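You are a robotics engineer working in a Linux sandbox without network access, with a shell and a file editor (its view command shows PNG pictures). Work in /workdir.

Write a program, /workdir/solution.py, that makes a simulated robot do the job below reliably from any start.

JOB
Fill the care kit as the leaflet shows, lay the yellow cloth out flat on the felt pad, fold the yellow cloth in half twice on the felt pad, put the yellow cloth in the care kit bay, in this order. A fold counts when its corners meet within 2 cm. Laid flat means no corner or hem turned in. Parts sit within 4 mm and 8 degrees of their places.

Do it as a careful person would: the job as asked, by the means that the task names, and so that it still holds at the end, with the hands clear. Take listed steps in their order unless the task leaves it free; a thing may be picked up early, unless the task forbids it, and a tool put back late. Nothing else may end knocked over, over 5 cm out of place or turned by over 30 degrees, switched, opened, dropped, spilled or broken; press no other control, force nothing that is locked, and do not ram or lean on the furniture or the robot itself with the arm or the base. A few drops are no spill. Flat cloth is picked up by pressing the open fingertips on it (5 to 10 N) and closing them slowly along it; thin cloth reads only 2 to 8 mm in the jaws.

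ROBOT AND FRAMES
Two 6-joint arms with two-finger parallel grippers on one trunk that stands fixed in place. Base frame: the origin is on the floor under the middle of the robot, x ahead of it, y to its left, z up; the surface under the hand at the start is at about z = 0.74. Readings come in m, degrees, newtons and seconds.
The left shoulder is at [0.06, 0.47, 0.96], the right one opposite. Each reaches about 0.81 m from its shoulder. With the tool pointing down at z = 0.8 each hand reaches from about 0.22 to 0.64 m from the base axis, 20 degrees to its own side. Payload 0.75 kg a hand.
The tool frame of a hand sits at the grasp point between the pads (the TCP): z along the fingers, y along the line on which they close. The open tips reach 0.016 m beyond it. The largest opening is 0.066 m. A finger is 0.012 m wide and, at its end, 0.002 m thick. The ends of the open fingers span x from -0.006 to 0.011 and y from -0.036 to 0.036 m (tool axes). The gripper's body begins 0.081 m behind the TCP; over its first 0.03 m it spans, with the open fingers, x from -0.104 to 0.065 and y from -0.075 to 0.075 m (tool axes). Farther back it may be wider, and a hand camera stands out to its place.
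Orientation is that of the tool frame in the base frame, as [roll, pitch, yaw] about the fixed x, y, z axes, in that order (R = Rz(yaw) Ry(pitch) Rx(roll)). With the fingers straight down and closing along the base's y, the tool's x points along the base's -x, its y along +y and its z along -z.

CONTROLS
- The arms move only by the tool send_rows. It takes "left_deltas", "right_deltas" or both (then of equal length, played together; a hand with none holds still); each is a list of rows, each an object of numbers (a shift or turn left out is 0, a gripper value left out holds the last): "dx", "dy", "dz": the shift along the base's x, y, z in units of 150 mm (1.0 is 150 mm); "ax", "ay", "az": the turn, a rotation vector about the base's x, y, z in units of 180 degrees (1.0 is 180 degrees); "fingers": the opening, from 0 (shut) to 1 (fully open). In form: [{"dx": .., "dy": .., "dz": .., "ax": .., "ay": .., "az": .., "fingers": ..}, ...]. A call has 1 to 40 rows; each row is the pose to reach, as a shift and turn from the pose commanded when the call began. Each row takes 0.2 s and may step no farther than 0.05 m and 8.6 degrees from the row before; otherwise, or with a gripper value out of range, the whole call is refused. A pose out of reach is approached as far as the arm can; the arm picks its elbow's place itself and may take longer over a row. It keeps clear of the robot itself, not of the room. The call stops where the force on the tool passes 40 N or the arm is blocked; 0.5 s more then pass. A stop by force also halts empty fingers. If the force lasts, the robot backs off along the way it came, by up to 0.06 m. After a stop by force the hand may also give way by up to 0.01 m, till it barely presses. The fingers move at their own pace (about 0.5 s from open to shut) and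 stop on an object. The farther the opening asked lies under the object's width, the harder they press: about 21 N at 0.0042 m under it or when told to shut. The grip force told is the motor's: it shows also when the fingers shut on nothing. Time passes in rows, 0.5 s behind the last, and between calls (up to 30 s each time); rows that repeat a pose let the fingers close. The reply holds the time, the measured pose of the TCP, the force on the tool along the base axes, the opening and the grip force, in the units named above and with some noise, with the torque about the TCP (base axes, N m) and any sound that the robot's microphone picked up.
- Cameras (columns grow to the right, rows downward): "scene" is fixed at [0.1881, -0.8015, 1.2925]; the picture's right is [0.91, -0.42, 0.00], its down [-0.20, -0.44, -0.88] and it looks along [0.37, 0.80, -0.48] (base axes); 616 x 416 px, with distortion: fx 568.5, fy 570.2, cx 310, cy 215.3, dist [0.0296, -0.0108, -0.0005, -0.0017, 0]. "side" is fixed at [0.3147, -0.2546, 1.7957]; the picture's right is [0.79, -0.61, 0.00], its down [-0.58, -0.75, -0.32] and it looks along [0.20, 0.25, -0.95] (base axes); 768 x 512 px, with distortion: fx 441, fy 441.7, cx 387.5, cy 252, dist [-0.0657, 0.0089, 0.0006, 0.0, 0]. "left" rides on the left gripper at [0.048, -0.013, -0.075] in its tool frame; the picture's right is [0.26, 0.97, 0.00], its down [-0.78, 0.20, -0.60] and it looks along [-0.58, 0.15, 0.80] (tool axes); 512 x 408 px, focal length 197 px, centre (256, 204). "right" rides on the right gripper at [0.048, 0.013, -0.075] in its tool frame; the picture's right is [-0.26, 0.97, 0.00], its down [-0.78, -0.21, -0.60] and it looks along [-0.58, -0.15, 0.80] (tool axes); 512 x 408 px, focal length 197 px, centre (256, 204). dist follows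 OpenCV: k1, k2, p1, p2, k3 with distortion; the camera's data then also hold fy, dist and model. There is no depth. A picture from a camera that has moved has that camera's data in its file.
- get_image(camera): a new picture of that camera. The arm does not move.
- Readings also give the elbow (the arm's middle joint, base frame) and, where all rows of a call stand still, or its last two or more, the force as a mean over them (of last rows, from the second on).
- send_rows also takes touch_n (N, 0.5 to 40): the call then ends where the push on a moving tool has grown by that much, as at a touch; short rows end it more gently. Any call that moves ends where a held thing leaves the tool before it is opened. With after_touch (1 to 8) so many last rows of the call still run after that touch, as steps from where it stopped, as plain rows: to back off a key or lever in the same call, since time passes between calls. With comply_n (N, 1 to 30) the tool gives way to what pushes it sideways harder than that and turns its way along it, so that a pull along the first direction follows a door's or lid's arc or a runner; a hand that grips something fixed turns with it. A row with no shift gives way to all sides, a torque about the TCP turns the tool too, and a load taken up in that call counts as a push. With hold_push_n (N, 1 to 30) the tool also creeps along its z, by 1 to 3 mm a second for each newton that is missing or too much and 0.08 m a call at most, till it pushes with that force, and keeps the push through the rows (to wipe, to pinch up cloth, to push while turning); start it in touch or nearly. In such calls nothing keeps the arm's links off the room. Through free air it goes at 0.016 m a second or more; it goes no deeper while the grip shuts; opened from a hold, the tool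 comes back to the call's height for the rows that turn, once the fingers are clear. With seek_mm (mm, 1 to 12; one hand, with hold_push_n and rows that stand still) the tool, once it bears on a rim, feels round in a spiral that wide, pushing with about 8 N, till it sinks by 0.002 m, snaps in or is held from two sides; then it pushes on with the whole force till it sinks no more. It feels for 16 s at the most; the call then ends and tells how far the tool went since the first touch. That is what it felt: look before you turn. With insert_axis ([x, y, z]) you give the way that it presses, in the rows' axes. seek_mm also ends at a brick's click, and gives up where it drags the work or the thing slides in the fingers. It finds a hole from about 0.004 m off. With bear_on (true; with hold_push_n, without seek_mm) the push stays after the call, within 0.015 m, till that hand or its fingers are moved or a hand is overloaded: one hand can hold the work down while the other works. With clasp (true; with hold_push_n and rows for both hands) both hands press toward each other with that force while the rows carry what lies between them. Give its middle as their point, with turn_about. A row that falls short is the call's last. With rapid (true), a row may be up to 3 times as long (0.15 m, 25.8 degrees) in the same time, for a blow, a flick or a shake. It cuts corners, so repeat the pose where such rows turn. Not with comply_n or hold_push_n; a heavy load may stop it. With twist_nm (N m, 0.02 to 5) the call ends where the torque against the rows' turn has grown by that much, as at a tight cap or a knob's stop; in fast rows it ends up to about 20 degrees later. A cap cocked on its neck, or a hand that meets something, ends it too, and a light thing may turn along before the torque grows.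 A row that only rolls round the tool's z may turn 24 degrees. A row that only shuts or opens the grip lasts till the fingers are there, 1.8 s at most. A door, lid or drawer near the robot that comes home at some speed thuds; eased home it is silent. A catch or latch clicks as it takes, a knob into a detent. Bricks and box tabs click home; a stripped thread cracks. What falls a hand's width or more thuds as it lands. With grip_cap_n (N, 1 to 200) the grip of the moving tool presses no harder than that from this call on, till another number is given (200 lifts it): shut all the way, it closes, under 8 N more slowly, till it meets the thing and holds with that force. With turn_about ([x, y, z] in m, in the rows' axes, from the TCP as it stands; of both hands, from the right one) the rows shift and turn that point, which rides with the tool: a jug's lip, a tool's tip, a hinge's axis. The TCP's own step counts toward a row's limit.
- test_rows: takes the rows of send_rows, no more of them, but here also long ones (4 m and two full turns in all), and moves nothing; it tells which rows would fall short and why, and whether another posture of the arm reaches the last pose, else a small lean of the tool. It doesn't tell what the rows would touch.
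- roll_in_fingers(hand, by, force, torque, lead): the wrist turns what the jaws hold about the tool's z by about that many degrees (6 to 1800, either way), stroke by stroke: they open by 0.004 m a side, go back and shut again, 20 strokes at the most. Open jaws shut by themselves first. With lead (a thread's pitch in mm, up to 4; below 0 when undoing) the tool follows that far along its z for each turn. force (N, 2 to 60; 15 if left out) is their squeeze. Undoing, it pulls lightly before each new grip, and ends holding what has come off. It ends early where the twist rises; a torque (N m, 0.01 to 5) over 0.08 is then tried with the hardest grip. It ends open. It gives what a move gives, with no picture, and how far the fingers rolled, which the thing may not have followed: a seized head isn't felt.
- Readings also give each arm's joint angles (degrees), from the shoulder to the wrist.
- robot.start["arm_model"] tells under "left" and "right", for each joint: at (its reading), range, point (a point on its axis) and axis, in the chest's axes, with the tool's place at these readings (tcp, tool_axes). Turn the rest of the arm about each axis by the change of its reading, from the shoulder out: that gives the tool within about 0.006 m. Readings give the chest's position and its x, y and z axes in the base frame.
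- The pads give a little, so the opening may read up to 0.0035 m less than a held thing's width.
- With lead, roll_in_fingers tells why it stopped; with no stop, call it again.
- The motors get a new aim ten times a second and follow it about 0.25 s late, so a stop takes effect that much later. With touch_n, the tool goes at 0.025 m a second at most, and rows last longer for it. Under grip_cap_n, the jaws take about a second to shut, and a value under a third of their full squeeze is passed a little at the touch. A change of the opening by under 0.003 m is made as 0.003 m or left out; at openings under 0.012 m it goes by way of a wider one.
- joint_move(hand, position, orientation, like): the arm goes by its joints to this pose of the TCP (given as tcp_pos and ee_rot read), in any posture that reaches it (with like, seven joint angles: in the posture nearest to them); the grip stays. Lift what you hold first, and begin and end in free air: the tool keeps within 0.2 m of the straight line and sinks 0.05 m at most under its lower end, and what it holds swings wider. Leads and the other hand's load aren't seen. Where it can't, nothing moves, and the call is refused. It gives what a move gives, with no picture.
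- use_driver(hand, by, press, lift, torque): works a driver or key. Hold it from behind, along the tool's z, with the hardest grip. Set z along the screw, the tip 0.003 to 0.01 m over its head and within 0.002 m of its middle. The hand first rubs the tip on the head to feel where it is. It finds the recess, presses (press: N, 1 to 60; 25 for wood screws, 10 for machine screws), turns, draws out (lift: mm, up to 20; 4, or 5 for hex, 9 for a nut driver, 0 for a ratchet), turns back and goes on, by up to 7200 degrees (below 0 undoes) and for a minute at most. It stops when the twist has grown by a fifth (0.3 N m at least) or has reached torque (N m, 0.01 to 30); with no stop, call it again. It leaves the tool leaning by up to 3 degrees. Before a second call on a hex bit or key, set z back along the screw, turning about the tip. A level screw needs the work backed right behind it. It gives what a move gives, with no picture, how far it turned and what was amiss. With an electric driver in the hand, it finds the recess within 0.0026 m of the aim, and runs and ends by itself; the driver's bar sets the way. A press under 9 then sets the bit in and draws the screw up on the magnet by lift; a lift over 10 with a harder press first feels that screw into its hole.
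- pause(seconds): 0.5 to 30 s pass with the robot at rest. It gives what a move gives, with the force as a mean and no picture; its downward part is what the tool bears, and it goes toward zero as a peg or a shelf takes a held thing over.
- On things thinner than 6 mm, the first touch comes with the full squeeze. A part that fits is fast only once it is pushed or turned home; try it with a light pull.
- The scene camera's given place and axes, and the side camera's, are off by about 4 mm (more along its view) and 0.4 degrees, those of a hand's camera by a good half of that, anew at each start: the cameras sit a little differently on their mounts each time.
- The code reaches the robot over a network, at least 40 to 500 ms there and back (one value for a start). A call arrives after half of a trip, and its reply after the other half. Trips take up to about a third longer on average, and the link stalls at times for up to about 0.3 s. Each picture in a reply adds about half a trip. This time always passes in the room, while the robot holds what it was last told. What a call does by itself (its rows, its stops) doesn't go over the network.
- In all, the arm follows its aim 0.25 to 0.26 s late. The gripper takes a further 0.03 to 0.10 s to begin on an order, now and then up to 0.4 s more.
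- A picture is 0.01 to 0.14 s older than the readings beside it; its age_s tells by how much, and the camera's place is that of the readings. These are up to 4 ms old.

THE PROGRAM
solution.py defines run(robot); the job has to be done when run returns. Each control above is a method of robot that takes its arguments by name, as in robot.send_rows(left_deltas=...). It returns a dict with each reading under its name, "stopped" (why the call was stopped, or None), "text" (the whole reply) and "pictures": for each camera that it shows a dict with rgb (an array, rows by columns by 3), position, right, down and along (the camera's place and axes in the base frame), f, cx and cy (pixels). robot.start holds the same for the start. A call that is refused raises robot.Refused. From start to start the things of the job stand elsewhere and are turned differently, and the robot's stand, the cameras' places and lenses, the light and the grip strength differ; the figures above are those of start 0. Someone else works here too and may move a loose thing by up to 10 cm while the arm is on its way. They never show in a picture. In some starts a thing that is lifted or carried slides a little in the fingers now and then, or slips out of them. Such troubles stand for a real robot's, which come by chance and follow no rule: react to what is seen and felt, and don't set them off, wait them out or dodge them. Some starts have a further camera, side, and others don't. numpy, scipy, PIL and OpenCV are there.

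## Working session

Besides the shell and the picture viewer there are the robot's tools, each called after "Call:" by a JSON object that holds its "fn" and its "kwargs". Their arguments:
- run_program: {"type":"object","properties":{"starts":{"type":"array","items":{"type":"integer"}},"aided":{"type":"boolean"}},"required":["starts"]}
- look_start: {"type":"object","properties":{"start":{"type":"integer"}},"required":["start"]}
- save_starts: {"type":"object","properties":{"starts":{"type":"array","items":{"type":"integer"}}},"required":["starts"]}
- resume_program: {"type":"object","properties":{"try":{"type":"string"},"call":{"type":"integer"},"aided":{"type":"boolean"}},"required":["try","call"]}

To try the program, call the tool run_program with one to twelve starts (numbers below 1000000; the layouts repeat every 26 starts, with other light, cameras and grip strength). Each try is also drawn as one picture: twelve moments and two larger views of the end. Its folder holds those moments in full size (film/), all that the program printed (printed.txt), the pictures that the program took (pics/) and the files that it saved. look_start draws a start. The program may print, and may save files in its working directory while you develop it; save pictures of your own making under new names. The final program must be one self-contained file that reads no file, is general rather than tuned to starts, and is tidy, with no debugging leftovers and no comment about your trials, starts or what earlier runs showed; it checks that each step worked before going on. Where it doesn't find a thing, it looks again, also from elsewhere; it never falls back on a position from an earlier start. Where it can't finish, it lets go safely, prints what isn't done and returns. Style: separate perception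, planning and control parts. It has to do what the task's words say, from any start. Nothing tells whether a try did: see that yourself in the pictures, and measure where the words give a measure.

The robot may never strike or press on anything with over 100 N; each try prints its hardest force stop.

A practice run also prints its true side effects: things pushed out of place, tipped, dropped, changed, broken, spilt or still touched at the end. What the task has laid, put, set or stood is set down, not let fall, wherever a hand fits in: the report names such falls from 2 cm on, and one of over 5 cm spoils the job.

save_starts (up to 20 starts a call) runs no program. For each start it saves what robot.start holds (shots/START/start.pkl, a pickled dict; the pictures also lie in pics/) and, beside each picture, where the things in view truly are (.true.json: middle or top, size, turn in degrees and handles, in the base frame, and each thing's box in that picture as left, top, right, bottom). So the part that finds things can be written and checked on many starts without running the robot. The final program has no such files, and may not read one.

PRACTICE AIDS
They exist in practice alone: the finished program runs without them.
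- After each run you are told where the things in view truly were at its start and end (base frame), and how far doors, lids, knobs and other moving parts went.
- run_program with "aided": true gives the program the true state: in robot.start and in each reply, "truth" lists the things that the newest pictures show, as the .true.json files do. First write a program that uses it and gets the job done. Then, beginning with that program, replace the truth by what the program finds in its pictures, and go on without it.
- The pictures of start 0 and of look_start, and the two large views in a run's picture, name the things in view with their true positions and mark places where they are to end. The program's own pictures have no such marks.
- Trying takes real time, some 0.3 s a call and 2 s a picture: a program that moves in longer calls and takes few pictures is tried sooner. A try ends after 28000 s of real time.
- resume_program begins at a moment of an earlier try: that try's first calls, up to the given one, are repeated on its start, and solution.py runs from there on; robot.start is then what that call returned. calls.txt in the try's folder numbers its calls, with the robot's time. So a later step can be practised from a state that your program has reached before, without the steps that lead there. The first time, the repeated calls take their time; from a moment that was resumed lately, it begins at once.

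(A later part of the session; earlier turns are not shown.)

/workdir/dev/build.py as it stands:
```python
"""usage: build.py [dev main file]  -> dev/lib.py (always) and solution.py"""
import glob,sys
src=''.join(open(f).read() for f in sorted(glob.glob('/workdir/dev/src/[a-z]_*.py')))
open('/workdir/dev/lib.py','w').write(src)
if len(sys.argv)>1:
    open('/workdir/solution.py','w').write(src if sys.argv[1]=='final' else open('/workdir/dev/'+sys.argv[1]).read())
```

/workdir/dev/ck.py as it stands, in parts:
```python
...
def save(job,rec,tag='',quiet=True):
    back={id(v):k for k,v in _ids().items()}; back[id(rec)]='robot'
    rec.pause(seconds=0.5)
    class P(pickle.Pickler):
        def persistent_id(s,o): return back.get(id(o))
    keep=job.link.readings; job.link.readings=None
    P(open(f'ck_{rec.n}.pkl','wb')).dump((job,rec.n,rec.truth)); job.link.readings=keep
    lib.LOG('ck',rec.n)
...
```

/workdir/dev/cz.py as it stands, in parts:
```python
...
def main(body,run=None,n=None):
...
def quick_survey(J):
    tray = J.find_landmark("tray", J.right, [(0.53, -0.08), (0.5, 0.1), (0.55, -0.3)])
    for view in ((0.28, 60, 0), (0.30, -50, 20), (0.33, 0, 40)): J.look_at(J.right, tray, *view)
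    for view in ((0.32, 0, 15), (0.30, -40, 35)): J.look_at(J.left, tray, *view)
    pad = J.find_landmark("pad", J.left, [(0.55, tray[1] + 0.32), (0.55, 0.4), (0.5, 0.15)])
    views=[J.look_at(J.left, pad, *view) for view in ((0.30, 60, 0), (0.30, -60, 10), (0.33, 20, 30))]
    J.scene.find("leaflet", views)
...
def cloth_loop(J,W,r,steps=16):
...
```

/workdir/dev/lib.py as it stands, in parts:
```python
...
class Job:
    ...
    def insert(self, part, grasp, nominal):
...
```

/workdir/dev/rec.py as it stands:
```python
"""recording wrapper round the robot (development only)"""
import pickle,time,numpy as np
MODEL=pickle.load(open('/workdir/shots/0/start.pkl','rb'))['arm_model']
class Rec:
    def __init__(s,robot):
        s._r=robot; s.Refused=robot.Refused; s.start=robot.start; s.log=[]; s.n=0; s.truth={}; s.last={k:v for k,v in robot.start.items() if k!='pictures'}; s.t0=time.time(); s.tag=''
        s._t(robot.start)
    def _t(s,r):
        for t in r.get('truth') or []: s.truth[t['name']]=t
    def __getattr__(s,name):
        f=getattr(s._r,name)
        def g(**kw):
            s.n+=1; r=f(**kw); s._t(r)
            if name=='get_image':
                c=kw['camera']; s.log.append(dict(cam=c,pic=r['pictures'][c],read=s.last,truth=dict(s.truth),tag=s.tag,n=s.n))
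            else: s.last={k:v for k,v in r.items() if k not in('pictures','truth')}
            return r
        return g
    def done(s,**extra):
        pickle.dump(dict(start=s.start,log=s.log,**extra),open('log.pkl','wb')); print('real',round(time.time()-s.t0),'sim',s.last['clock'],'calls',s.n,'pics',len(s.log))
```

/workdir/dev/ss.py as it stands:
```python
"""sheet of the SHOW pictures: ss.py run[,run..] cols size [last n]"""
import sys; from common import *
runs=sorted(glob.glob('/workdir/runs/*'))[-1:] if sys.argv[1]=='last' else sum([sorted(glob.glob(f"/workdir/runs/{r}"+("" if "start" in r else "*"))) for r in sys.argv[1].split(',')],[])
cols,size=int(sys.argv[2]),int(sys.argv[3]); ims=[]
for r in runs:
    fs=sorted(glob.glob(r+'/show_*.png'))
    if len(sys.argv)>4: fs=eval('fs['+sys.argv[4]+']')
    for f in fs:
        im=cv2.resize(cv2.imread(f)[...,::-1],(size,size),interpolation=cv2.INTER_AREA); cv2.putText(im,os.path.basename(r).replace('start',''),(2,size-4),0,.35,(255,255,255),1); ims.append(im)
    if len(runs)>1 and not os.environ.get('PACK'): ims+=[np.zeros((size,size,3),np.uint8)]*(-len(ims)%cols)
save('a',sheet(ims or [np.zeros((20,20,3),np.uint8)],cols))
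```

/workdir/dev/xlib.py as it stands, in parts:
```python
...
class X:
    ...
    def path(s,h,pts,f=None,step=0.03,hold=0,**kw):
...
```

View /workdir/view/a.png

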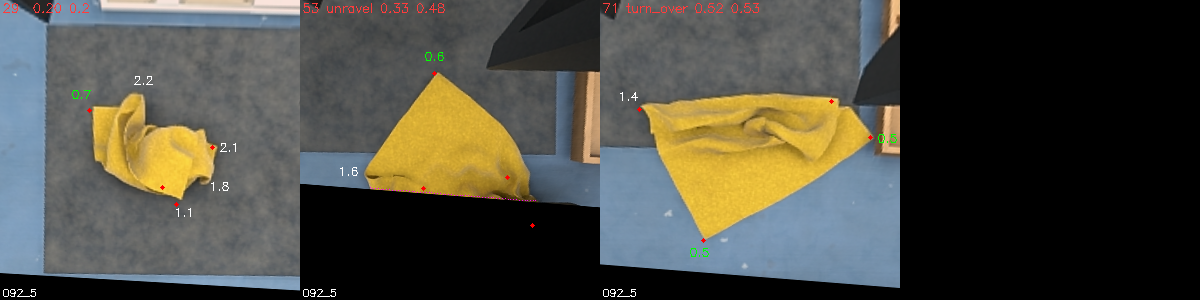

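View /workdir/runs/092_start5/film.png

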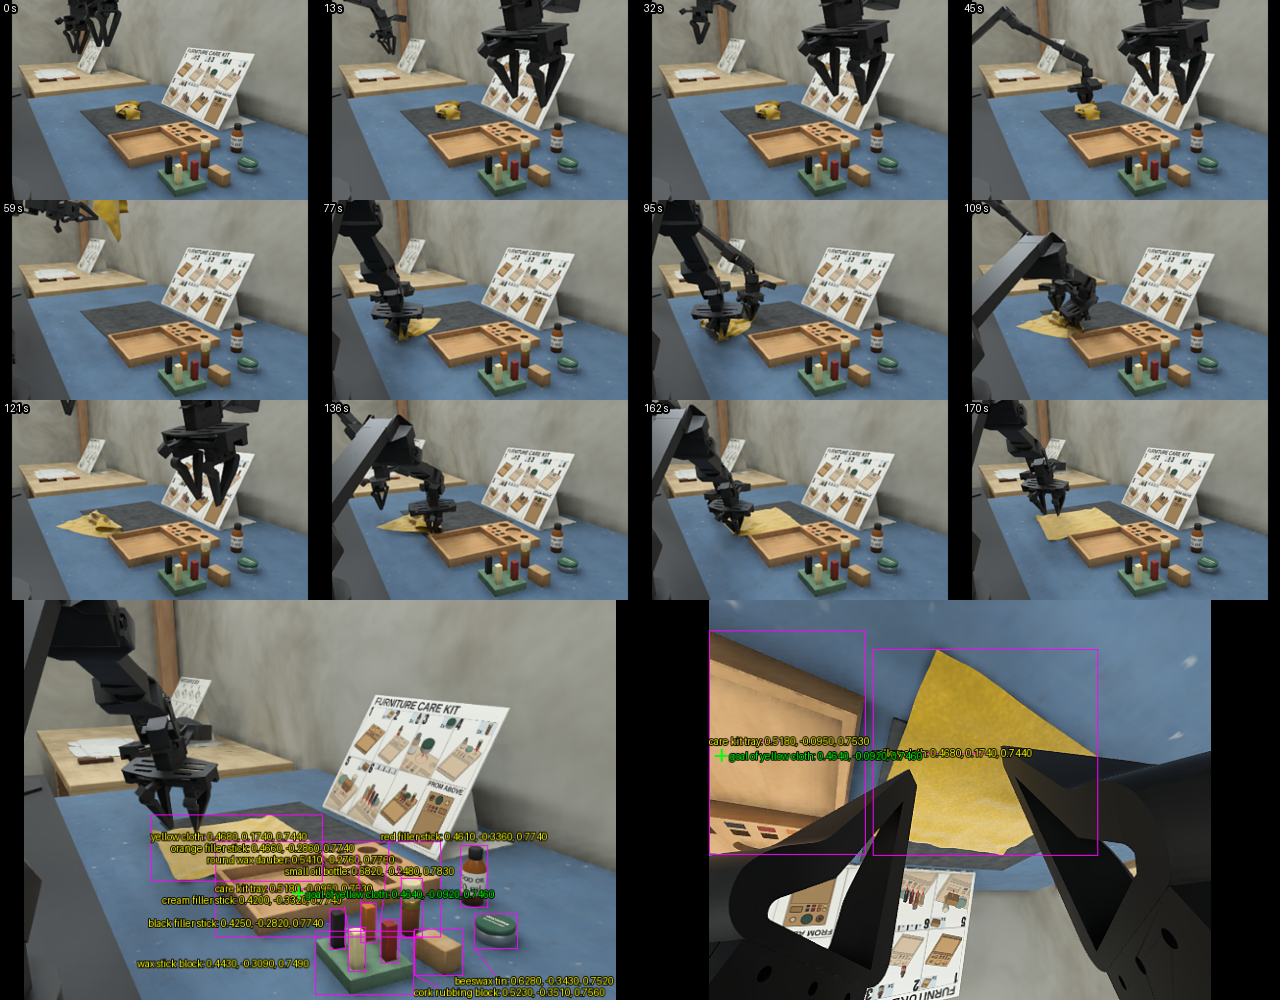

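```bash
cd /workdir; cat > dev/m_c1.py <<'E'
import sys; sys.path.insert(0,'/workdir/dev')
from cz import *
def body(J,W,r):
    if not J.scene.things: quick_survey(J); ck.save(J,r)
    cloth_loop(J,W,r,11)
run=main(body)
E
python dev/build.py m_c1.py
```

```text
(no output)
```

Call:
{"fn": "run_program", "kwargs": {"starts": [0,1,2,4,6,8,12,13], "aided": true}}

```text
start 0: the program ran to its end; ended at 938 s after 508 calls; force stops 0; side effects: ck cloth is still touched; picture: runs/093_start0/film.png
truly, at the start (base frame, m): care kit tray middle [0.501, -0.112, 0.753], turned -95.0 degrees; small oil bottle middle [0.746, -0.207, 0.783], turned -114.0 degrees; beeswax tin middle [0.707, -0.355, 0.752], turned -89.0 degrees; round wax dauber middle [0.672, -0.287, 0.776], turned -94.0 degrees; cork rubbing block middle [0.628, -0.389, 0.756], turned -110.0 degrees; cream filler stick middle [0.456, -0.35, 0.774], turned -77.0 degrees; orange filler stick middle [0.485, -0.291, 0.774], turned -77.0 degrees; red filler stick middle [0.496, -0.34, 0.774], turned -77.0 degrees; black filler stick middle [0.444, -0.301, 0.774], turned -77.0 degrees; yellow cloth middle [0.54, 0.24, 0.763], its own corners [[0.505, 0.229, 0.744], [0.56, 0.159, 0.744], [0.48, 0.21, 0.769], [0.612, 0.332, 0.748]], 20% lying open; felt pad top [0.555, 0.215, 0.743], turned -90.0 degrees; care kit bay top [0.448, -0.107, 0.746], turned -95.0 degrees; wax stick block middle [0.47, -0.32, 0.749], turned -77.0 degrees
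truly, at the end (base frame, m): care kit tray middle [0.501, -0.112, 0.753], turned -95.0 degrees; small oil bottle middle [0.746, -0.207, 0.783], turned -114.0 degrees; beeswax tin middle [0.707, -0.355, 0.752], turned -89.0 degrees; round wax dauber middle [0.672, -0.287, 0.776], turned -94.0 degrees; cork rubbing block middle [0.628, -0.389, 0.756], turned -110.0 degrees; cream filler stick middle [0.456, -0.35, 0.774], turned -77.0 degrees; orange filler stick middle [0.485, -0.291, 0.774], turned -77.0 degrees; red filler stick middle [0.496, -0.34, 0.774], turned -77.0 degrees; black filler stick middle [0.444, -0.301, 0.774], turned -77.0 degrees; yellow cloth middle [0.297, 0.131, 1.104], its own corners [[0.287, 0.091, 1.237], [0.332, 0.078, 1.197], [0.324, 0.178, 0.958], [0.327, 0.106, 1.01]], 11% lying open; felt pad top [0.555, 0.215, 0.743], turned -90.0 degrees; care kit bay top [0.448, -0.107, 0.746], turned -95.0 degrees
real 2110 sim 938.3 calls 508 pics 98

start 1: the program ran to its end; ended at 863 s after 453 calls; force stops 0; side effects: none; picture: runs/093_start1/film.png
truly, at the start (base frame, m): care kit tray middle [0.507, -0.142, 0.753], turned -90.0 degrees; small oil bottle middle [0.735, -0.321, 0.783], turned -107.0 degrees; beeswax tin middle [0.681, -0.426, 0.752], turned -116.0 degrees; round wax dauber middle [0.59, -0.329, 0.776], turned -96.0 degrees; cork rubbing block middle [0.611, -0.442, 0.756], turned -103.0 degrees; cream filler stick middle [0.459, -0.397, 0.774], turned -86.0 degrees; orange filler stick middle [0.497, -0.344, 0.774], turned -86.0 degrees; red filler stick middle [0.501, -0.394, 0.774], turned -86.0 degrees; black filler stick middle [0.455, -0.347, 0.774], turned -86.0 degrees;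 yellow cloth middle [0.539, 0.19, 0.763], its own corners [[0.505, 0.179, 0.744], [0.56, 0.109, 0.744], [0.48, 0.16, 0.769], [0.612, 0.282, 0.748]], 20% lying open; felt pad top [0.555, 0.165, 0.743], turned -90.0 degrees; care kit bay top [0.453, -0.143, 0.746], turned -90.0 degrees; wax stick block middle [0.478, -0.37, 0.749], turned -86.0 degrees
truly, at the end (base frame, m): care kit tray middle [0.507, -0.142, 0.753], turned -90.0 degrees; small oil bottle middle [0.735, -0.321, 0.783], turned -107.0 degrees; beeswax tin middle [0.681, -0.426, 0.752], turned -116.0 degrees; round wax dauber middle [0.59, -0.329, 0.776], turned -96.0 degrees; cork rubbing block middle [0.611, -0.442, 0.756], turned -103.0 degrees; cream filler stick middle [0.459, -0.397, 0.774], turned -86.0 degrees; orange filler stick middle [0.497, -0.344, 0.774], turned -86.0 degrees; red filler stick middle [0.501, -0.394, 0.774], turned -86.0 degrees; black filler stick middle [0.455, -0.347, 0.774], turned -86.0 degrees; yellow cloth middle [0.372, 0.153, 0.75], its own corners [[0.449, 0.035, 0.744], [0.444, 0.269, 0.761], [0.27, 0.272, 0.741], [0.35, 0.03, 0.741]], 49% lying open; felt pad top [0.555, 0.165, 0.743], turned -90.0 degrees; care kit bay top [0.453, -0.143, 0.746], turned -90.0 degrees; leaflet middle [0.865, 0.044, 0.873], turned -89.0 degrees; wax stick block middle [0.478, -0.37, 0.749], turned -86.0 degrees
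real 2097 sim 863.1 calls 453 pics 92

start 2: the program ran to its end; ended at 889 s after 430 calls; force stops 0; side effects: none; picture: runs/093_start2/film.png
truly, at the start (base frame, m): care kit tray middle [0.493, -0.066, 0.753], turned -86.0 degrees; small oil bottle middle [0.761, -0.21, 0.783], turned -106.0 degrees; beeswax tin middle [0.686, -0.246, 0.752], turned -94.0 degrees; round wax dauber middle [0.613, -0.239, 0.776], turned -73.0 degrees; cork rubbing block middle [0.578, -0.328, 0.756], turned -51.0 degrees; cream filler stick middle [0.425, -0.289, 0.774], turned -64.0 degrees; orange filler stick middle [0.44, -0.225, 0.774], turned -64.0 degrees; red filler stick middle [0.462, -0.27, 0.774], turned -64.0 degrees; black filler stick middle [0.403, -0.244, 0.774], turned -64.0 degrees; yellow cloth middle [0.54, 0.29, 0.763], its own corners [[0.505, 0.279, 0.744], [0.56, 0.209, 0.744], [0.48, 0.26, 0.769], [0.612, 0.382, 0.748]], 20% lying open; felt pad top [0.555, 0.265, 0.743], turned -90.0 degrees; care kit bay top [0.439, -0.07, 0.746], turned -86.0 degrees
truly, at the end (base frame, m): care kit tray middle [0.493, -0.066, 0.753], turned -86.0 degrees; small oil bottle middle [0.761, -0.21, 0.783], turned -106.0 degrees; beeswax tin middle [0.686, -0.246, 0.752], turned -94.0 degrees; round wax dauber middle [0.613, -0.239, 0.776], turned -73.0 degrees; cork rubbing block middle [0.578, -0.328, 0.756], turned -51.0 degrees; cream filler stick middle [0.425, -0.289, 0.774], turned -64.0 degrees; orange filler stick middle [0.44, -0.225, 0.774], turned -64.0 degrees; red filler stick middle [0.462, -0.27, 0.774], turned -64.0 degrees; black filler stick middle [0.403, -0.244, 0.774], turned -64.0 degrees; yellow cloth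 middle [0.418, 0.267, 0.753], its own corners [[0.532, 0.212, 0.752], [0.278, 0.25, 0.741], [0.418, 0.328, 0.744], [0.554, 0.256, 0.75]], 35% lying open; felt pad top [0.555, 0.265, 0.743], turned -90.0 degrees; care kit bay top [0.439, -0.07, 0.746], turned -86.0 degrees
real 1985 sim 888.8 calls 430 pics 81

start 4: the program ran to its end; ended at 874 s after 420 calls; force stops 0; side effects: none; picture: runs/093_start4/film.png
truly, at the start (base frame, m): care kit tray middle [0.479, -0.076, 0.753], turned -89.0 degrees; small oil bottle middle [0.715, -0.228, 0.783], turned -79.0 degrees; beeswax tin middle [0.737, -0.297, 0.752], turned -79.0 degrees; round wax dauber middle [0.702, -0.158, 0.776], turned -101.0 degrees; cork rubbing block middle [0.639, -0.268, 0.756], turned -125.0 degrees; cream filler stick middle [0.465, -0.304, 0.774], turned -91.0 degrees; orange filler stick middle [0.508, -0.255, 0.774], turned -91.0 degrees; red filler stick middle [0.507, -0.305, 0.774], turned -91.0 degrees; black filler stick middle [0.466, -0.254, 0.774], turned -91.0 degrees; yellow cloth middle [0.54, 0.29, 0.763], its own corners [[0.505, 0.279, 0.744], [0.56, 0.209, 0.744], [0.48, 0.26, 0.769], [0.612, 0.382, 0.748]], 20% lying open; felt pad top [0.555, 0.265, 0.743], turned -90.0 degrees; care kit bay top [0.425, -0.077, 0.746], turned -89.0 degrees
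truly, at the end (base frame, m): care kit tray middle [0.479, -0.076, 0.753], turned -89.0 degrees; small oil bottle middle [0.715, -0.228, 0.783], turned -79.0 degrees; beeswax tin middle [0.737, -0.297, 0.752], turned -79.0 degrees; round wax dauber middle [0.702, -0.158, 0.776], turned -101.0 degrees; cork rubbing block middle [0.639, -0.268, 0.756], turned -125.0 degrees; cream filler stick middle [0.465, -0.304, 0.774], turned -91.0 degrees; orange filler stick middle [0.508, -0.255, 0.774], turned -91.0 degrees; red filler stick middle [0.507, -0.305, 0.774], turned -91.0 degrees; black filler stick middle [0.466, -0.254, 0.774], turned -91.0 degrees; yellow cloth middle [0.359, 0.25, 0.75], its own corners [[0.256, 0.11, 0.742], [0.465, 0.132, 0.751], [0.443, 0.365, 0.764], [0.25, 0.376, 0.741]], 74% lying open; felt pad top [0.555, 0.265, 0.743], turned -90.0 degrees; care kit bay top [0.425, -0.077, 0.746], turned -89.0 degrees; leaflet middle [0.848, 0.113, 0.873], turned -92.0 degrees; wax stick block middle [0.487, -0.279, 0.749], turned -91.0 degrees
real 1871 sim 873.8 calls 420 pics 83

start 6: the program ran to its end; ended at 927 s after 437 calls; force stops 8, the hardest at 49 N; side effects: none; picture: runs/093_start6/film.png
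truly, at the start (base frame, m): care kit tray middle [0.545, -0.154, 0.753], turned -90.0 degrees; small oil bottle middle [0.753, -0.283, 0.783], turned -113.0 degrees; beeswax tin middle [0.691, -0.365, 0.752], turned -61.0 degrees; round wax dauber middle [0.595, -0.332, 0.776], turned -106.0 degrees; cork rubbing block middle [0.56, -0.396, 0.756], turned -77.0 degrees; cream filler stick middle [0.454, -0.367, 0.774], turned -66.0 degrees; orange filler stick middle [0.472, -0.304, 0.774], turned -66.0 degrees; red filler stick middle [0.492, -0.349, 0.774], turned -66.0 degrees; black filler stick middle [0.434, -0.321, 0.774], turned -66.0 degrees; yellow cloth middle [0.539, 0.19, 0.763], its own corners [[0.505, 0.179, 0.744], [0.56, 0.109, 0.744], [0.48, 0.16, 0.769], [0.612, 0.282, 0.748]], 20% lying open; felt pad top [0.555, 0.165, 0.743], turned -90.0 degrees; care kit bay top [0.491, -0.154, 0.746], turned -90.0 degrees; wax stick block middle [0.463, -0.335, 0.749], turned -66.0 degrees
truly, at the end (base frame, m): care kit tray middle [0.545, -0.154, 0.753], turned -90.0 degrees; small oil bottle middle [0.753, -0.283, 0.783], turned -113.0 degrees; beeswax tin middle [0.691, -0.365, 0.752], turned -61.0 degrees; round wax dauber middle [0.595, -0.332, 0.776], turned -106.0 degrees; cork rubbing block middle [0.56, -0.396, 0.756], turned -77.0 degrees; cream filler stick middle [0.454, -0.367, 0.774], turned -66.0 degrees; orange filler stick middle [0.472, -0.304, 0.774], turned -66.0 degrees; red filler stick middle [0.492, -0.349, 0.774], turned -66.0 degrees; black filler stick middle [0.434, -0.321, 0.774], turned -66.0 degrees; yellow cloth middle [0.376, 0.114, 0.751], its own corners [[0.453, 0.265, 0.756], [0.251, 0.176, 0.741], [0.387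, 0.028, 0.746], [0.424, 0.04, 0.749]], 50% lying open; felt pad top [0.555, 0.165, 0.743], turned -90.0 degrees; care kit bay top [0.491, -0.154, 0.746], turned -90.0 degrees; wax stick block middle [0.463, -0.335, 0.749], turned -66.0 degrees; leaflet middle [0.842, 0.069, 0.873], turned -91.0 degrees
real 2031 sim 926.5 calls 437 pics 86

start 8: the program ran to its end; ended at 742 s after 398 calls; force stops 0; side effects: none; picture: runs/093_start8/film.png
truly, at the start (base frame, m): care kit tray middle [0.501, -0.068, 0.753], turned -88.0 degrees; small oil bottle middle [0.675, -0.223, 0.783], turned -107.0 degrees; beeswax tin middle [0.674, -0.323, 0.752], turned -101.0 degrees; round wax dauber middle [0.491, -0.203, 0.776], turned -105.0 degrees; cork rubbing block middle [0.581, -0.309, 0.756], turned -119.0 degrees; cream filler stick middle [0.392, -0.267, 0.774], turned -87.0 degrees; orange filler stick middle [0.432, -0.215, 0.774], turned -87.0 degrees; red filler stick middle [0.434, -0.265, 0.774], turned -87.0 degrees; black filler stick middle [0.39, -0.217, 0.774], turned -87.0 degrees; yellow cloth middle [0.54, 0.29, 0.763], its own corners [[0.505, 0.279, 0.744], [0.56, 0.209, 0.744], [0.48, 0.26, 0.769], [0.612, 0.382, 0.748]], 20% lying open; felt pad top [0.555, 0.265, 0.743], turned -90.0 degrees; care kit bay top [0.447, -0.07, 0.746], turned -88.0 degrees; orange pocket tape middle [0.248, -1.06, 0.753], turned -90.0 degrees
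truly, at the end (base frame, m): care kit tray middle [0.501, -0.068, 0.753], turned -88.0 degrees; small oil bottle middle [0.675, -0.223, 0.783], turned -107.0 degrees; beeswax tin middle [0.674, -0.323, 0.752], turned -101.0 degrees; round wax dauber middle [0.491, -0.203, 0.776], turned -105.0 degrees; cork rubbing block middle [0.581, -0.309, 0.756], turned -119.0 degrees; cream filler stick middle [0.392, -0.267, 0.774], turned -87.0 degrees; orange filler stick middle [0.432, -0.215, 0.774], turned -87.0 degrees; red filler stick middle [0.434, -0.265, 0.774], turned -87.0 degrees; black filler stick middle [0.39, -0.217, 0.774], turned -87.0 degrees; yellow cloth middle [0.394, 0.209, 0.753], its own corners [[0.319, 0.254, 0.741], [0.457, 0.351, 0.769], [0.458, 0.117, 0.757], [0.421, 0.101, 0.744]], 36% lying open; felt pad top [0.555, 0.265, 0.743], turned -90.0 degrees; care kit bay top [0.447, -0.07, 0.746], turned -88.0 degrees; wax stick block middle [0.412, -0.241, 0.749], turned -87.0 degrees; leaflet middle [0.85, 0.197, 0.873], turned -91.0 degrees
real 1684 sim 741.5 calls 398 pics 77

start 12: the program ran to its end; ended at 917 s after 436 calls; force stops 0; side effects: none; picture: runs/093_start12/film.png
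truly, at the start (base frame, m): care kit tray middle [0.557, -0.109, 0.753], turned -94.0 degrees; small oil bottle middle [0.772, -0.219, 0.783], turned -116.0 degrees; beeswax tin middle [0.733, -0.329, 0.752], turned -115.0 degrees; round wax dauber middle [0.597, -0.283, 0.776], turned -95.0 degrees; cork rubbing block middle [0.603, -0.34, 0.756], turned -79.0 degrees; cream filler stick middle [0.413, -0.336, 0.774], turned -93.0 degrees; orange filler stick middle [0.458, -0.288, 0.774], turned -93.0 degrees; red filler stick middle [0.455, -0.338, 0.774], turned -93.0 degrees; black filler stick middle [0.416, -0.286, 0.774], turned -93.0 degrees; yellow cloth middle [0.539, 0.24, 0.763], its own corners [[0.505, 0.229, 0.744], [0.56, 0.159, 0.744], [0.48, 0.21, 0.769], [0.612, 0.332, 0.748]], 20% lying open; felt pad top [0.555, 0.215, 0.743], turned -90.0 degrees; care kit bay top [0.503, -0.105, 0.746], turned -94.0 degrees; wax stick block middle [0.436, -0.312, 0.749], turned -93.0 degrees
truly, at the end (base frame, m): care kit tray middle [0.557, -0.109, 0.753], turned -94.0 degrees; small oil bottle middle [0.772, -0.219, 0.783], turned -116.0 degrees; beeswax tin middle [0.733, -0.329, 0.752], turned -115.0 degrees; round wax dauber middle [0.597, -0.283, 0.776], turned -95.0 degrees; cork rubbing block middle [0.603, -0.34, 0.756], turned -79.0 degrees; cream filler stick middle [0.413, -0.336, 0.774], turned -93.0 degrees; orange filler stick middle [0.458, -0.288, 0.774], turned -93.0 degrees; red filler stick middle [0.455, -0.338, 0.774], turned -93.0 degrees; black filler stick middle [0.416, -0.286, 0.774], turned -93.0 degrees; yellow cloth middle [0.443, 0.229, 0.751], its own corners [[0.49, 0.255, 0.744], [0.572, 0.223, 0.758], [0.539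, 0.22, 0.746], [0.358, 0.252, 0.742]], 42% lying open; felt pad top [0.555, 0.215, 0.743], turned -90.0 degrees; care kit bay top [0.503, -0.105, 0.746], turned -94.0 degrees
real 2052 sim 916.9 calls 436 pics 83

start 13: the program ran to its end; ended at 286 s after 152 calls; force stops 0; side effects: ck cloth is still touched; picture: runs/093_start13/film.png
truly, at the start (base frame, m): care kit tray middle [0.562, -0.122, 0.753], turned -91.0 degrees; small oil bottle middle [0.792, -0.271, 0.783], turned -71.0 degrees; beeswax tin middle [0.707, -0.3, 0.752], turned -73.0 degrees; round wax dauber middle [0.603, -0.283, 0.776], turned -112.0 degrees; cork rubbing block middle [0.562, -0.363, 0.756], turned -119.0 degrees; cream filler stick middle [0.415, -0.337, 0.774], turned -74.0 degrees; orange filler stick middle [0.441, -0.277, 0.774], turned -74.0 degrees; red filler stick middle [0.455, -0.325, 0.774], turned -74.0 degrees; black filler stick middle [0.401, -0.289, 0.774], turned -74.0 degrees; yellow cloth middle [0.589, 0.24, 0.763], its own corners [[0.555, 0.229, 0.744], [0.61, 0.159, 0.744], [0.53, 0.21, 0.769], [0.662, 0.332, 0.748]], 20% lying open; felt pad top [0.605, 0.215, 0.743], turned -90.0 degrees; care kit bay top [0.508, -0.122, 0.746], turned -91.0 degrees; wax stick block middle [0.428, -0.307, 0.749], turned -74.0 degrees
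truly, at the end (base frame, m): care kit tray middle [0.562, -0.122, 0.753], turned -91.0 degrees; small oil bottle middle [0.792, -0.271, 0.783], turned -71.0 degrees; beeswax tin middle [0.707, -0.3, 0.752], turned -73.0 degrees; round wax dauber middle [0.603, -0.283, 0.776], turned -112.0 degrees; cork rubbing block middle [0.562, -0.363, 0.756], turned -119.0 degrees; cream filler stick middle [0.415, -0.337, 0.774], turned -74.0 degrees; orange filler stick middle [0.441, -0.277, 0.774], turned -74.0 degrees; red filler stick middle [0.455, -0.325, 0.774], turned -74.0 degrees; black filler stick middle [0.401, -0.289, 0.774], turned -74.0 degrees; yellow cloth middle [0.235, 0.153, 0.76], its own corners [[0.296, 0.066, 0.743], [0.178, 0.139, 0.743], [0.235, 0.244, 0.741], [0.236, 0.108, 0.752]], 23% lying open; felt pad top [0.605, 0.215, 0.743], turned -90.0 degrees; care kit bay top [0.508, -0.122, 0.746], turned -91.0 degrees; wax stick block middle [0.428, -0.307, 0.749], turned -74.0 degrees
real 766 sim 286.1 calls 152 pics 40
```

```bash
cd /workdir; for d in runs/093*; do echo == $d; grep -E "^shape|^\[|MISHAP|DONE|below|over " $d/log.txt | sed -E 's/\[\[0, 0, 0\].*\]\], \[/[/' | cut -c1-150; done
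```

```text
== runs/093_start0
shape 0.202 [0.41 0.68] 0.72 [1.1, 1.7, 0.7, 2.4] (0.2, [40, 89, 98, 149, 181, 181])
[29] t=37 unravel
[62] t=95 turn_over
shape 0.519 [0.74 0.98] 0.71 [2.2, 0.6, 9.3, 0.5] (0.53, [112, 179, 219, 246, 267, 280])
[73] t=118 unravel
[123] t=211 turn_over
shape 0.601 [0.77 0.96] 0.81 [1.7, 1.0, 1.7, 0.5] (0.61, [115, 210, 230, 257, 265, 319])
[134] t=233 unravel
[167] t=306 turn_over
shape 0.517 [0.75 0.95] 0.72 [inf, 0.6, 5.2, 0.5] (0.54, [111, 215, 237, 251, 284, 294])
[178] t=328 unravel
[212] t=396 turn_over
shape 0.468 [0.67 1.  ] 0.69 [inf, 1.4, 2.6, 0.7] (0.48, [36, 182, 187, 208, 239, 274])
[223] t=418 unravel
[264] t=484 turn_over
shape 0.546 [0.72 1.  ] 0.76 [1.3, 0.7, 8.6, 1.4] (0.56, [101, 172, 244, 256, 273, 292])
[275] t=506 unravel
[308] t=566 turn_over
shape 0.302 [0.57 0.9 ] 0.59 [inf, 1.0, 2.1, 1.9] (0.32, [103, 135, 140, 192, 236, 244])
[319] t=588 unravel
[354] t=651 turn_over
shape 0.257 [0.37 1.07] 0.66 [1.6, 1.1, 0.9, 0.9] (0.26, [30, 112, 120, 141, 218, 230])
[365] t=672 unravel
MISHAP the cloth is not in the fingers
[395] t=730 put_down
shape 0.234 [0.51 0.64] 0.71 [2.1, 0.8, 0.7, 1.8] (0.25, [37, 40, 64, 65, 73, 81])
[407] t=751 unravel
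MISHAP no corner lies next to the held one
[434] t=804 put_down
shape 0.302 [0.43 0.98] 0.71 [1.8, 1.0, 1.3, 1.0] (0.32, [96, 98, 162, 222, 240, 278])
[440] t=812 unravel
[473] t=872 turn_over
shape 0.359 [0.59 0.97] 0.63 [3.5, 1.1, 2.0, inf] (0.38, [46, 104, 136, 189, 216, 262])
[484] t=894 unravel
MISHAP refused: row 1 steps farther than a row can; nothing moved
[506] t=936 put_down
MISHAP2 refused: row 6 steps farther than a row can; nothing moved
== runs/093_start1
shape 0.209 [0.42 0.69] 0.73 [1.1, 2.3, 1.6, 2.4] (0.2, [40, 89, 98, 149, 181, 181])
[29] t=37 unravel
MISHAP no corner is caught
[65] t=108 put_down
shape 0.401 [0.98 0.51] 0.81 [2.7, inf, 1.1, inf] (0.42, [52, 85, 111, 131, 135, 216])
[74] t=125 unravel
MISHAP no corner is caught
[110] t=192 put_down
shape 0.432 [0.98 0.65] 0.68 [0.7, 1.0, 0.6, 0.6] (0.43, [34, 116, 123, 130, 188, 197])
[119] t=209 unravel
MISHAP no corner lies next to the held one
[144] t=265 put_down
shape 0.38 [0.54 0.83] 0.84 [0.3, 0.5, 0.7, 1.2] (0.39, [19, 74, 139, 140, 175, 181])
[150] t=273 unravel
MISHAP the cloth is out of reach
[163] t=297 put_down
shape 0.234 [0.84 0.37] 0.76 [0.6, 1.1, inf, 0.8] (0.23, [20, 38, 38, 140, 146, 150])
[173] t=316 unravel
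[207] t=382 turn_over
shape 0.497 [0.68 0.94] 0.77 [0.4, 6.6, 1.4, 0.4] (0.51, [153, 158, 200, 226, 267, 310])
[218] t=405 unravel
[250] t=467 turn_over
shape 0.611 [0.83 0.96] 0.76 [inf, 1.2, 1.7, 0.3] (0.62, [124, 220, 231, 238, 240, 320])
[261] t=488 unravel
MISHAP no corner lies next to the held one
[286] t=535 put_down
shape 0.283 [0.46 1.02] 0.6 [2.3, 0.8, inf, 0.8] (0.3, [34, 145, 175, 195, 251, 283])
[292] t=543 unravel
MISHAP no corner lies next to the held one
[317] t=594 put_down
shape 0.257 [0.58 0.77] 0.57 [1.4, 4.6, 1.5, 1.1] (0.27, [26, 85, 151, 167, 188, 211])
[323] t=602 unravel
[355] t=662 turn_over
shape 0.348 [0.72 0.84] 0.57 [0.5, 2.8, 1.4, inf] (0.35, [100, 124, 150, 206, 213, 220])
[366] t=685 unravel
[401] t=756 turn_over
shape 0.24 [0.37 0.96] 0.68 [1.4, 1.3, 2.4, 1.0] (0.24, [62, 64, 78, 187, 229, 247])
[412] t=777 unravel
[445] t=845 turn_over
== runs/093_start12
shape 0.207 [0.42 0.69] 0.72 [1.1, 2.0, 0.5, 2.4] (0.2, [40, 89, 98, 149, 181, 181])
[29] t=44 unravel
[71] t=135 turn_over
shape 0.552 [0.73 0.99] 0.77 [0.6, 0.6, 1.3, 0.7] (0.56, [133, 151, 207, 219, 255, 310])
[82] t=160 unravel
[123] t=248 turn_over
shape 0.304 [0.58 0.93] 0.56 [1.0, 1.7, 0.8, 1.5] (0.31, [61, 160, 179, 184, 237, 246])
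[134] t=272 unravel
MISHAP no corner lies next to the held one
[159] t=332 put_down
shape 0.374 [0.67 0.87] 0.64 [1.4, 1.1, inf, 1.1] (0.39, [106, 158, 159, 178, 189, 230])
[165] t=342 unravel
[198] t=416 turn_over
shape 0.316 [0.53 1.02] 0.59 [1.5, 1.6, 2.0, 1.2] (0.31, [67, 100, 123, 143, 208, 242])
[209] t=439 unravel
MISHAP no corner lies next to the held one
[235] t=495 put_down
shape 0.551 [0.76 0.99] 0.74 [1.4, 0.6, 2.3, 1.4] (0.56, [93, 117, 154, 161, 245, 280])
[241] t=504 unravel
MISHAP no corner lies next to the held one
[266] t=556 put_down
shape 0.383 [0.76 0.89] 0.56 [0.5, 2.1, 0.8, 0.8] (0.39, [74, 129, 156, 171, 209, 249])
[272] t=565 unravel
MISHAP no corner lies next to the held one
[297] t=622 put_down
shape 0.377 [0.78 0.79] 0.61 [1.0, 0.9, 2.0, 0.7] (0.39, [26, 150, 168, 171, 175, 221])
[303] t=631 unravel
[336] t=702 turn_over
shape 0.375 [0.78 0.84] 0.58 [0.8, 1.4, 1.6, 3.6] (0.38, [88, 162, 178, 189, 194, 264])
[347] t=725 unravel
[379] t=790 turn_over
shape 0.611 [0.79 0.95] 0.81 [0.7, 1.1, 1.5, 2.9] (0.62, [123, 214, 238, 265, 295, 302])
[405] t=847 turn_over
shape 0.551 [0.79 0.88] 0.79 [0.6, 1.2, 1.8, inf] (0.56, [100, 200, 202, 225, 246, 288])
[416] t=872 unravel
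MISHAP the cloth is out of reach
[429] t=898 put_down
== runs/093_start13
shape 0.205 [0.42 0.68] 0.73 [1.2, 1.7, 2.1, 2.4] (0.2, [40, 89, 98, 149, 181, 181])
[29] t=40 unravel
[78] t=135 turn_over
shape 0.231 [0.4 0.9] 0.64 [1.0, 0.9, 1.1, 2.9] (0.24, [24, 103, 105, 124, 167, 179])
[89] t=158 unravel
MISHAP no corner lies next to the held one
[115] t=211 put_down
shape 0.436 [0.79 0.86] 0.64 [1.0, 0.7, 1.8, 0.9] (0.46, [65, 130, 140, 180, 184, 194])
[121] t=220 unravel
MISHAP no corner lies next to the held one
[150] t=283 put_down
MISHAP2 refused: row 1 steps farther than a row can; nothing moved
== runs/093_start2
shape 0.205 [0.41 0.68] 0.73 [1.3, 1.8, 0.7, 2.3] (0.2, [40, 89, 98, 149, 181, 181])
[29] t=46 unravel
MISHAP no corner lies next to the held one
[53] t=99 put_down
shape 0.577 [0.95 0.96] 0.63 [1.7, 0.7, 0.5, inf] (0.59, [95, 176, 207, 248, 272, 310])
[59] t=109 unravel
[92] t=187 turn_over
shape 0.567 [0.75 1.02] 0.74 [inf, 1.0, 1.3, inf] (0.58, [36, 167, 203, 246, 251, 266])
[105] t=213 unravel
MISHAP no corner lies next to the held one
[131] t=271 put_down
shape 0.465 [0.67 0.94] 0.74 [0.6, 3.3, 1.5, 2.5] (0.47, [6, 105, 218, 222, 235, 239])
[137] t=280 unravel
MISHAP no corner lies next to the held one
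[162] t=342 put_down
shape 0.284 [0.58 0.81] 0.6 [inf, 1.2, 0.9, 1.7] (0.3, [72, 76, 119, 121, 143, 155])
[168] t=352 unravel
[203] t=428 turn_over
shape 0.336 [0.53 1.05] 0.6 [1.7, 1.5, 1.5, 1.5] (0.34, [47, 144, 153, 216, 254, 290])
[214] t=451 unravel
[248] t=516 turn_over
shape 0.491 [0.79 0.84] 0.74 [4.3, 1.6, 2.3, 0.6] (0.51, [143, 173, 195, 199, 240, 259])
[259] t=540 unravel
MISHAP no corner lies next to the held one
[284] t=597 put_down
shape 0.51 [0.83 0.91] 0.68 [0.4, 1.0, 0.6, 1.9] (0.52, [96, 150, 190, 201, 245, 270])
shape 0.432 [0.67 1.11] 0.59 [1.6, 0.8, 0.6, 2.0] (0.45, [93, 191, 194, 239, 262, 277])
[317] t=663 unravel
[352] t=730 turn_over
shape 0.246 [0.41 1.02] 0.59 [4.3, 4.3, 1.3, 0.9] (0.25, [54, 88, 97, 158, 243, 244])
[365] t=756 unravel
[399] t=823 turn_over
shape 0.538 [0.78 0.92] 0.75 [1.5, 0.6, 13.2, 0.8] (0.55, [134, 164, 166, 244, 250, 255])
[410] t=846 unravel
MISHAP the cloth is out of reach
[423] t=870 put_down
== runs/093_start4
shape 0.208 [0.42 0.69] 0.73 [1.0, 2.1, 0.7, 2.5] (0.2, [40, 89, 98, 149, 181, 181])
[29] t=48 unravel
[61] t=118 turn_over
shape 0.298 [0.52 0.98] 0.58 [1.1, 0.8, 1.9, 2.9] (0.3, [75, 102, 160, 194, 246, 254])
[72] t=144 unravel
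[106] t=217 turn_over
shape 0.705 [0.84 1.06] 0.79 [3.3, 0.7, 1.0, 0.5] (0.72, [128, 209, 213, 258, 264, 302])
[117] t=241 unravel
[152] t=317 turn_over
shape 0.33 [0.48 0.97] 0.7 [1.6, 0.7, 2.4, 0.6] (0.34, [62, 94, 118, 150, 239, 264])
[163] t=342 unravel
[196] t=416 turn_over
shape 0.569 [0.9  0.89] 0.71 [1.8, 1.7, 2.8, 1.0] (0.57, [70, 196, 222, 239, 245, 250])
[207] t=440 unravel
[240] t=513 turn_over
shape 0.584 [0.77 0.96] 0.79 [0.7, 0.7, 2.1, 0.8] (0.59, [126, 203, 261, 263, 294, 319])
shape 0.934 [1.01 0.98] 0.94 [1.1, 0.7, 0.8, 0.3] (0.93, [228, 264, 268, 269, 347, 379])
[277] t=594 slide
shape 0.942 [1.02 0.99] 0.93 [1.1, 1.5, 1.0, 0.4] (0.92, [221, 260, 268, 269, 341, 376])
[287] t=610 fold_once
[304] t=647 lower_corners
  below [None, ([1.0, 275.0, -0.0], np.float64(0.4), [3, -2, -13])]
[310] t=661 lower_corners
  below [None, ([3.0, 273.0, -0.0], np.float64(0.3), [2, -2, -14])]
[316] t=676 lower_corners
  below [None, None]
[322] t=691 lower_corners
  below [None, None]
MISHAP the lower corners don't lie open
[325] t=694 put_down
shape 0.507 [0.56 1.06] 0.86 [0.7, 0.6, 1.8, 0.6] (0.49, [33, 67, 237, 265, 268, 295])
[335] t=712 slide
shape 0.502 [0.56 1.07] 0.84 [0.4, 1.1, 1.4, 0.6] (0.49, [38, 67, 237, 267, 273, 301])
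[347] t=730 fold_again
shape 0.275 [0.56 0.59] 0.83 [0.9, 0.9, 1.7, 0.6] (0.27, [15, 68, 73, 86, 101, 133])
[362] t=757 unravel
[412] t=855 turn_over
== runs/093_start6
shape 0.207 [0.42 0.68] 0.73 [1.3, 1.9, 2.2, 2.5] (0.2, [40, 89, 98, 149, 181, 181])
[29] t=46 unravel
[62] t=122 turn_over
shape 0.374 [0.44 1.02] 0.84 [1.5, 0.8, 0.9, inf] (0.37, [49, 57, 159, 180, 184, 214])
[73] t=146 unravel
MISHAP no corner lies next to the held one
[99] t=203 put_down
shape 0.426 [0.87 0.77] 0.63 [2.1, 0.8, 3.4, 1.1] (0.44, [44, 89, 133, 231, 236, 244])
[105] t=213 unravel
[138] t=290 turn_over
shape 0.328 [0.6  0.85] 0.65 [0.7, 1.2, 4.5, 1.3] (0.34, [116, 122, 135, 158, 203, 236])
[149] t=317 unravel
MISHAP no corner lies next to the held one
[174] t=374 put_down
shape 0.46 [0.61 1.19] 0.63 [1.9, 1.0, 2.5, 0.9] (0.48, [82, 163, 189, 230, 254, 339])
[180] t=383 unravel
[213] t=459 turn_over
shape 0.233 [0.42 0.98] 0.57 [1.6, 0.5, 1.5, 1.8] (0.24, [66, 91, 128, 153, 186, 257])
[224] t=483 unravel
MISHAP no corner lies next to the held one
[250] t=540 put_down
shape 0.431 [0.68 1.27] 0.5 [3.1, inf, inf, 19.6] (0.46, [40, 218, 234, 244, 255, 356])
[256] t=551 unravel
MISHAP no corner lies next to the held one
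[285] t=610 put_down
shape 0.345 [0.76 1.01] 0.45 [2.7, inf, inf, 27.4] (0.38, [73, 174, 234, 241, 246, 282])
[291] t=620 unravel
MISHAP no corner lies next to the held one
[319] t=676 put_down
shape 0.322 [0.73 0.96] 0.46 [1.1, inf, inf, 3.9] (0.34, [82, 156, 223, 236, 238, 272])
[325] t=686 unravel
MISHAP no corner lies next to the held one
[350] t=741 put_down
shape 0.395 [0.73 1.08] 0.5 [2.0, 2.1, inf, 2.6] (0.41, [63, 186, 218, 243, 244, 288])
[356] t=750 unravel
MISHAP no corner lies next to the held one
[382] t=806 put_down
shape 0.417 [0.67 1.12] 0.56 [3.4, 2.4, 2.1, 1.1] (0.44, [74, 165, 193, 227, 227, 291])
[388] t=817 unravel
[429] t=908 turn_over
== runs/093_start8
shape 0.204 [0.41 0.68] 0.73 [1.1, 1.9, 0.7, 2.3] (0.2, [40, 89, 98, 149, 181, 181])
[29] t=39 unravel
[61] t=106 turn_over
shape 0.326 [0.45 0.99] 0.73 [0.5, 0.8, 0.4, inf] (0.34, [60, 82, 105, 113, 184, 187])
[72] t=128 unravel
[104] t=190 turn_over
shape 0.558 [0.74 1.01] 0.75 [0.5, 0.6, 3.3, 0.6] (0.57, [109, 205, 258, 277, 287, 323])
shape 0.973 [1.01 1.  ] 0.97 [0.2, 0.7, 0.7, 0.4] (0.98, [252, 259, 273, 274, 367, 381])
[141] t=263 slide
shape 0.944 [1.01 0.99] 0.94 [0.4, 0.6, 1.2, 0.4] (0.93, [215, 256, 268, 273, 332, 380])
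[154] t=280 fold_once
[170] t=312 lower_corners
  below [None, ([22.0, 299.0, -3.0], np.float64(0.4), [-1, 2, -16])]
[176] t=326 lower_corners
  below [None, None]
[182] t=340 lower_corners
  below [None, ([20.0, 301.0, -3.0], np.float64(0.4), [-2, 2, -16])]
[188] t=354 lower_corners
  below [None, ([25.0, 301.0, -3.0], np.float64(0.5), [-1, 2, -16])]
MISHAP the lower corners don't lie open
[191] t=357 put_down
shape 0.572 [0.64 1.  ] 0.89 [0.3, 0.4, 0.5, 0.2] (0.57, [44, 76, 254, 265, 273, 273])
MISHAP the cloth is not in the fingers
[217] t=398 put_down
shape 0.517 [0.63 0.96] 0.86 [0.5, 0.7, 0.8, 5.0] (0.51, [33, 77, 250, 251, 253, 262])
[240] t=434 turn_over
shape 0.541 [0.81 0.93] 0.72 [0.3, 1.4, 3.9, 0.3] (0.55, [115, 145, 252, 253, 261, 305])
[251] t=455 unravel
MISHAP no corner lies next to the held one
[277] t=504 put_down
shape 0.397 [0.78 0.78] 0.65 [1.5, 3.4, 1.8, 1.2] (0.41, [57, 136, 153, 164, 190, 229])
[283] t=512 unravel
MISHAP no corner lies next to the held one
[308] t=560 put_down
shape 0.486 [0.98 0.81] 0.61 [1.0, 2.2, 1.6, 0.6] (0.49, [28, 165, 192, 225, 239, 252])
[314] t=568 unravel
[346] t=634 turn_over
shape 0.534 [0.68 0.94] 0.84 [2.2, 4.3, 0.9, 0.7] (0.54, [94, 183, 207, 221, 228, 299])
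[357] t=657 unravel
[390] t=724 turn_over
```

```bash
cd /workdir; python dev/ss.py 093_start0,093_start4,093_start8 8 200 :16; grep -hE "pinch|catch|caught|^\[" runs/093_start0/log.txt | head -40 | cut -c1-120
```

```text
[29] t=37 unravel
  pinch left None [-40, -14, -11] [-0.0, -2.0, 3.0] gap 0.0028
  catch [-0.011 -0.041 -0.254] [-17.   6.  25.] [4, 20, 24]
  caught 0.0018 [2, 17, 46]
  pinch left 0.3 [16, 1, -21] [1.0, 2.0, 2.0] gap 0.0024
[62] t=95 turn_over
[73] t=118 unravel
  pinch left None [-5, -37, -24] [2.0, -1.0, 2.0] gap 0.002
  catch [ 0.064  0.02  -0.26 ] [-0. -1.  0.] [-1, 12, 39]
  caught 0.0 [-14, -1, 34]
  catch [ 0.057  0.019 -0.257] [0. 0. 0.] [-6, 9, 43]
  caught 0.0 [-13, -2, 35]
  catch [ 0.075  0.037 -0.266] [ -3. -10.   3.] [12, 27, 33]
  caught 0.0084 [8, 21, 9]
  pinch left 0.5 [22, 3, -20] [-0.0, 1.0, 2.0] gap 0.0028
[123] t=211 turn_over
[134] t=233 unravel
  pinch left None [43, 5, -3] [1.0, -1.0, 1.0] gap 0.0086
  catch [ 0.012 -0.031 -0.245] [-19. -38.   8.] [21, -37, -26]
  caught 0.002 [1, 8, 45]
  pinch left 0.3 [19, 8, -27] [2.0, 2.0, 3.0] gap 0.0028
[167] t=306 turn_over
[178] t=328 unravel
  pinch left None [46, 16, -1] [1.0, -2.0, 2.0] gap 0.0056
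  catch [ 0.025 -0.041 -0.208] [ 0.  1. -0.] [43, -29, -19]
  caught 0.0018 [48, -18, -18]
  pinch left 0.2 [12, 6, -23] [4.0, 3.0, 3.0] gap 0.0024
[212] t=396 turn_over
[223] t=418 unravel
  pinch left None [-37, -9, -4] [-0.0, -3.0, 2.0] gap 0.0018
  catch [ 0.03  -0.027 -0.277] [ 0.  1. -0.] [-9, -10, 35]
  caught 0.0018 [-25, -14, 40]
  pinch left 0.3 [19, 4, -24] [0.0, 1.0, 1.0] gap 0.0024
[264] t=484 turn_over
[275] t=506 unravel
  pinch left None [3, 54, -6] [1.0, 0.0, 2.0] gap 0.0022
  catch [ 0.004  0.079 -0.3  ] [-39. -84.  29.] [7, 80, 14]
  caught 0.0018 [-27, 17, -19]
  pinch left 0.4 [15, -5, -8] [4.0, 4.0, 3.0] gap 0.003
[308] t=566 turn_over
```

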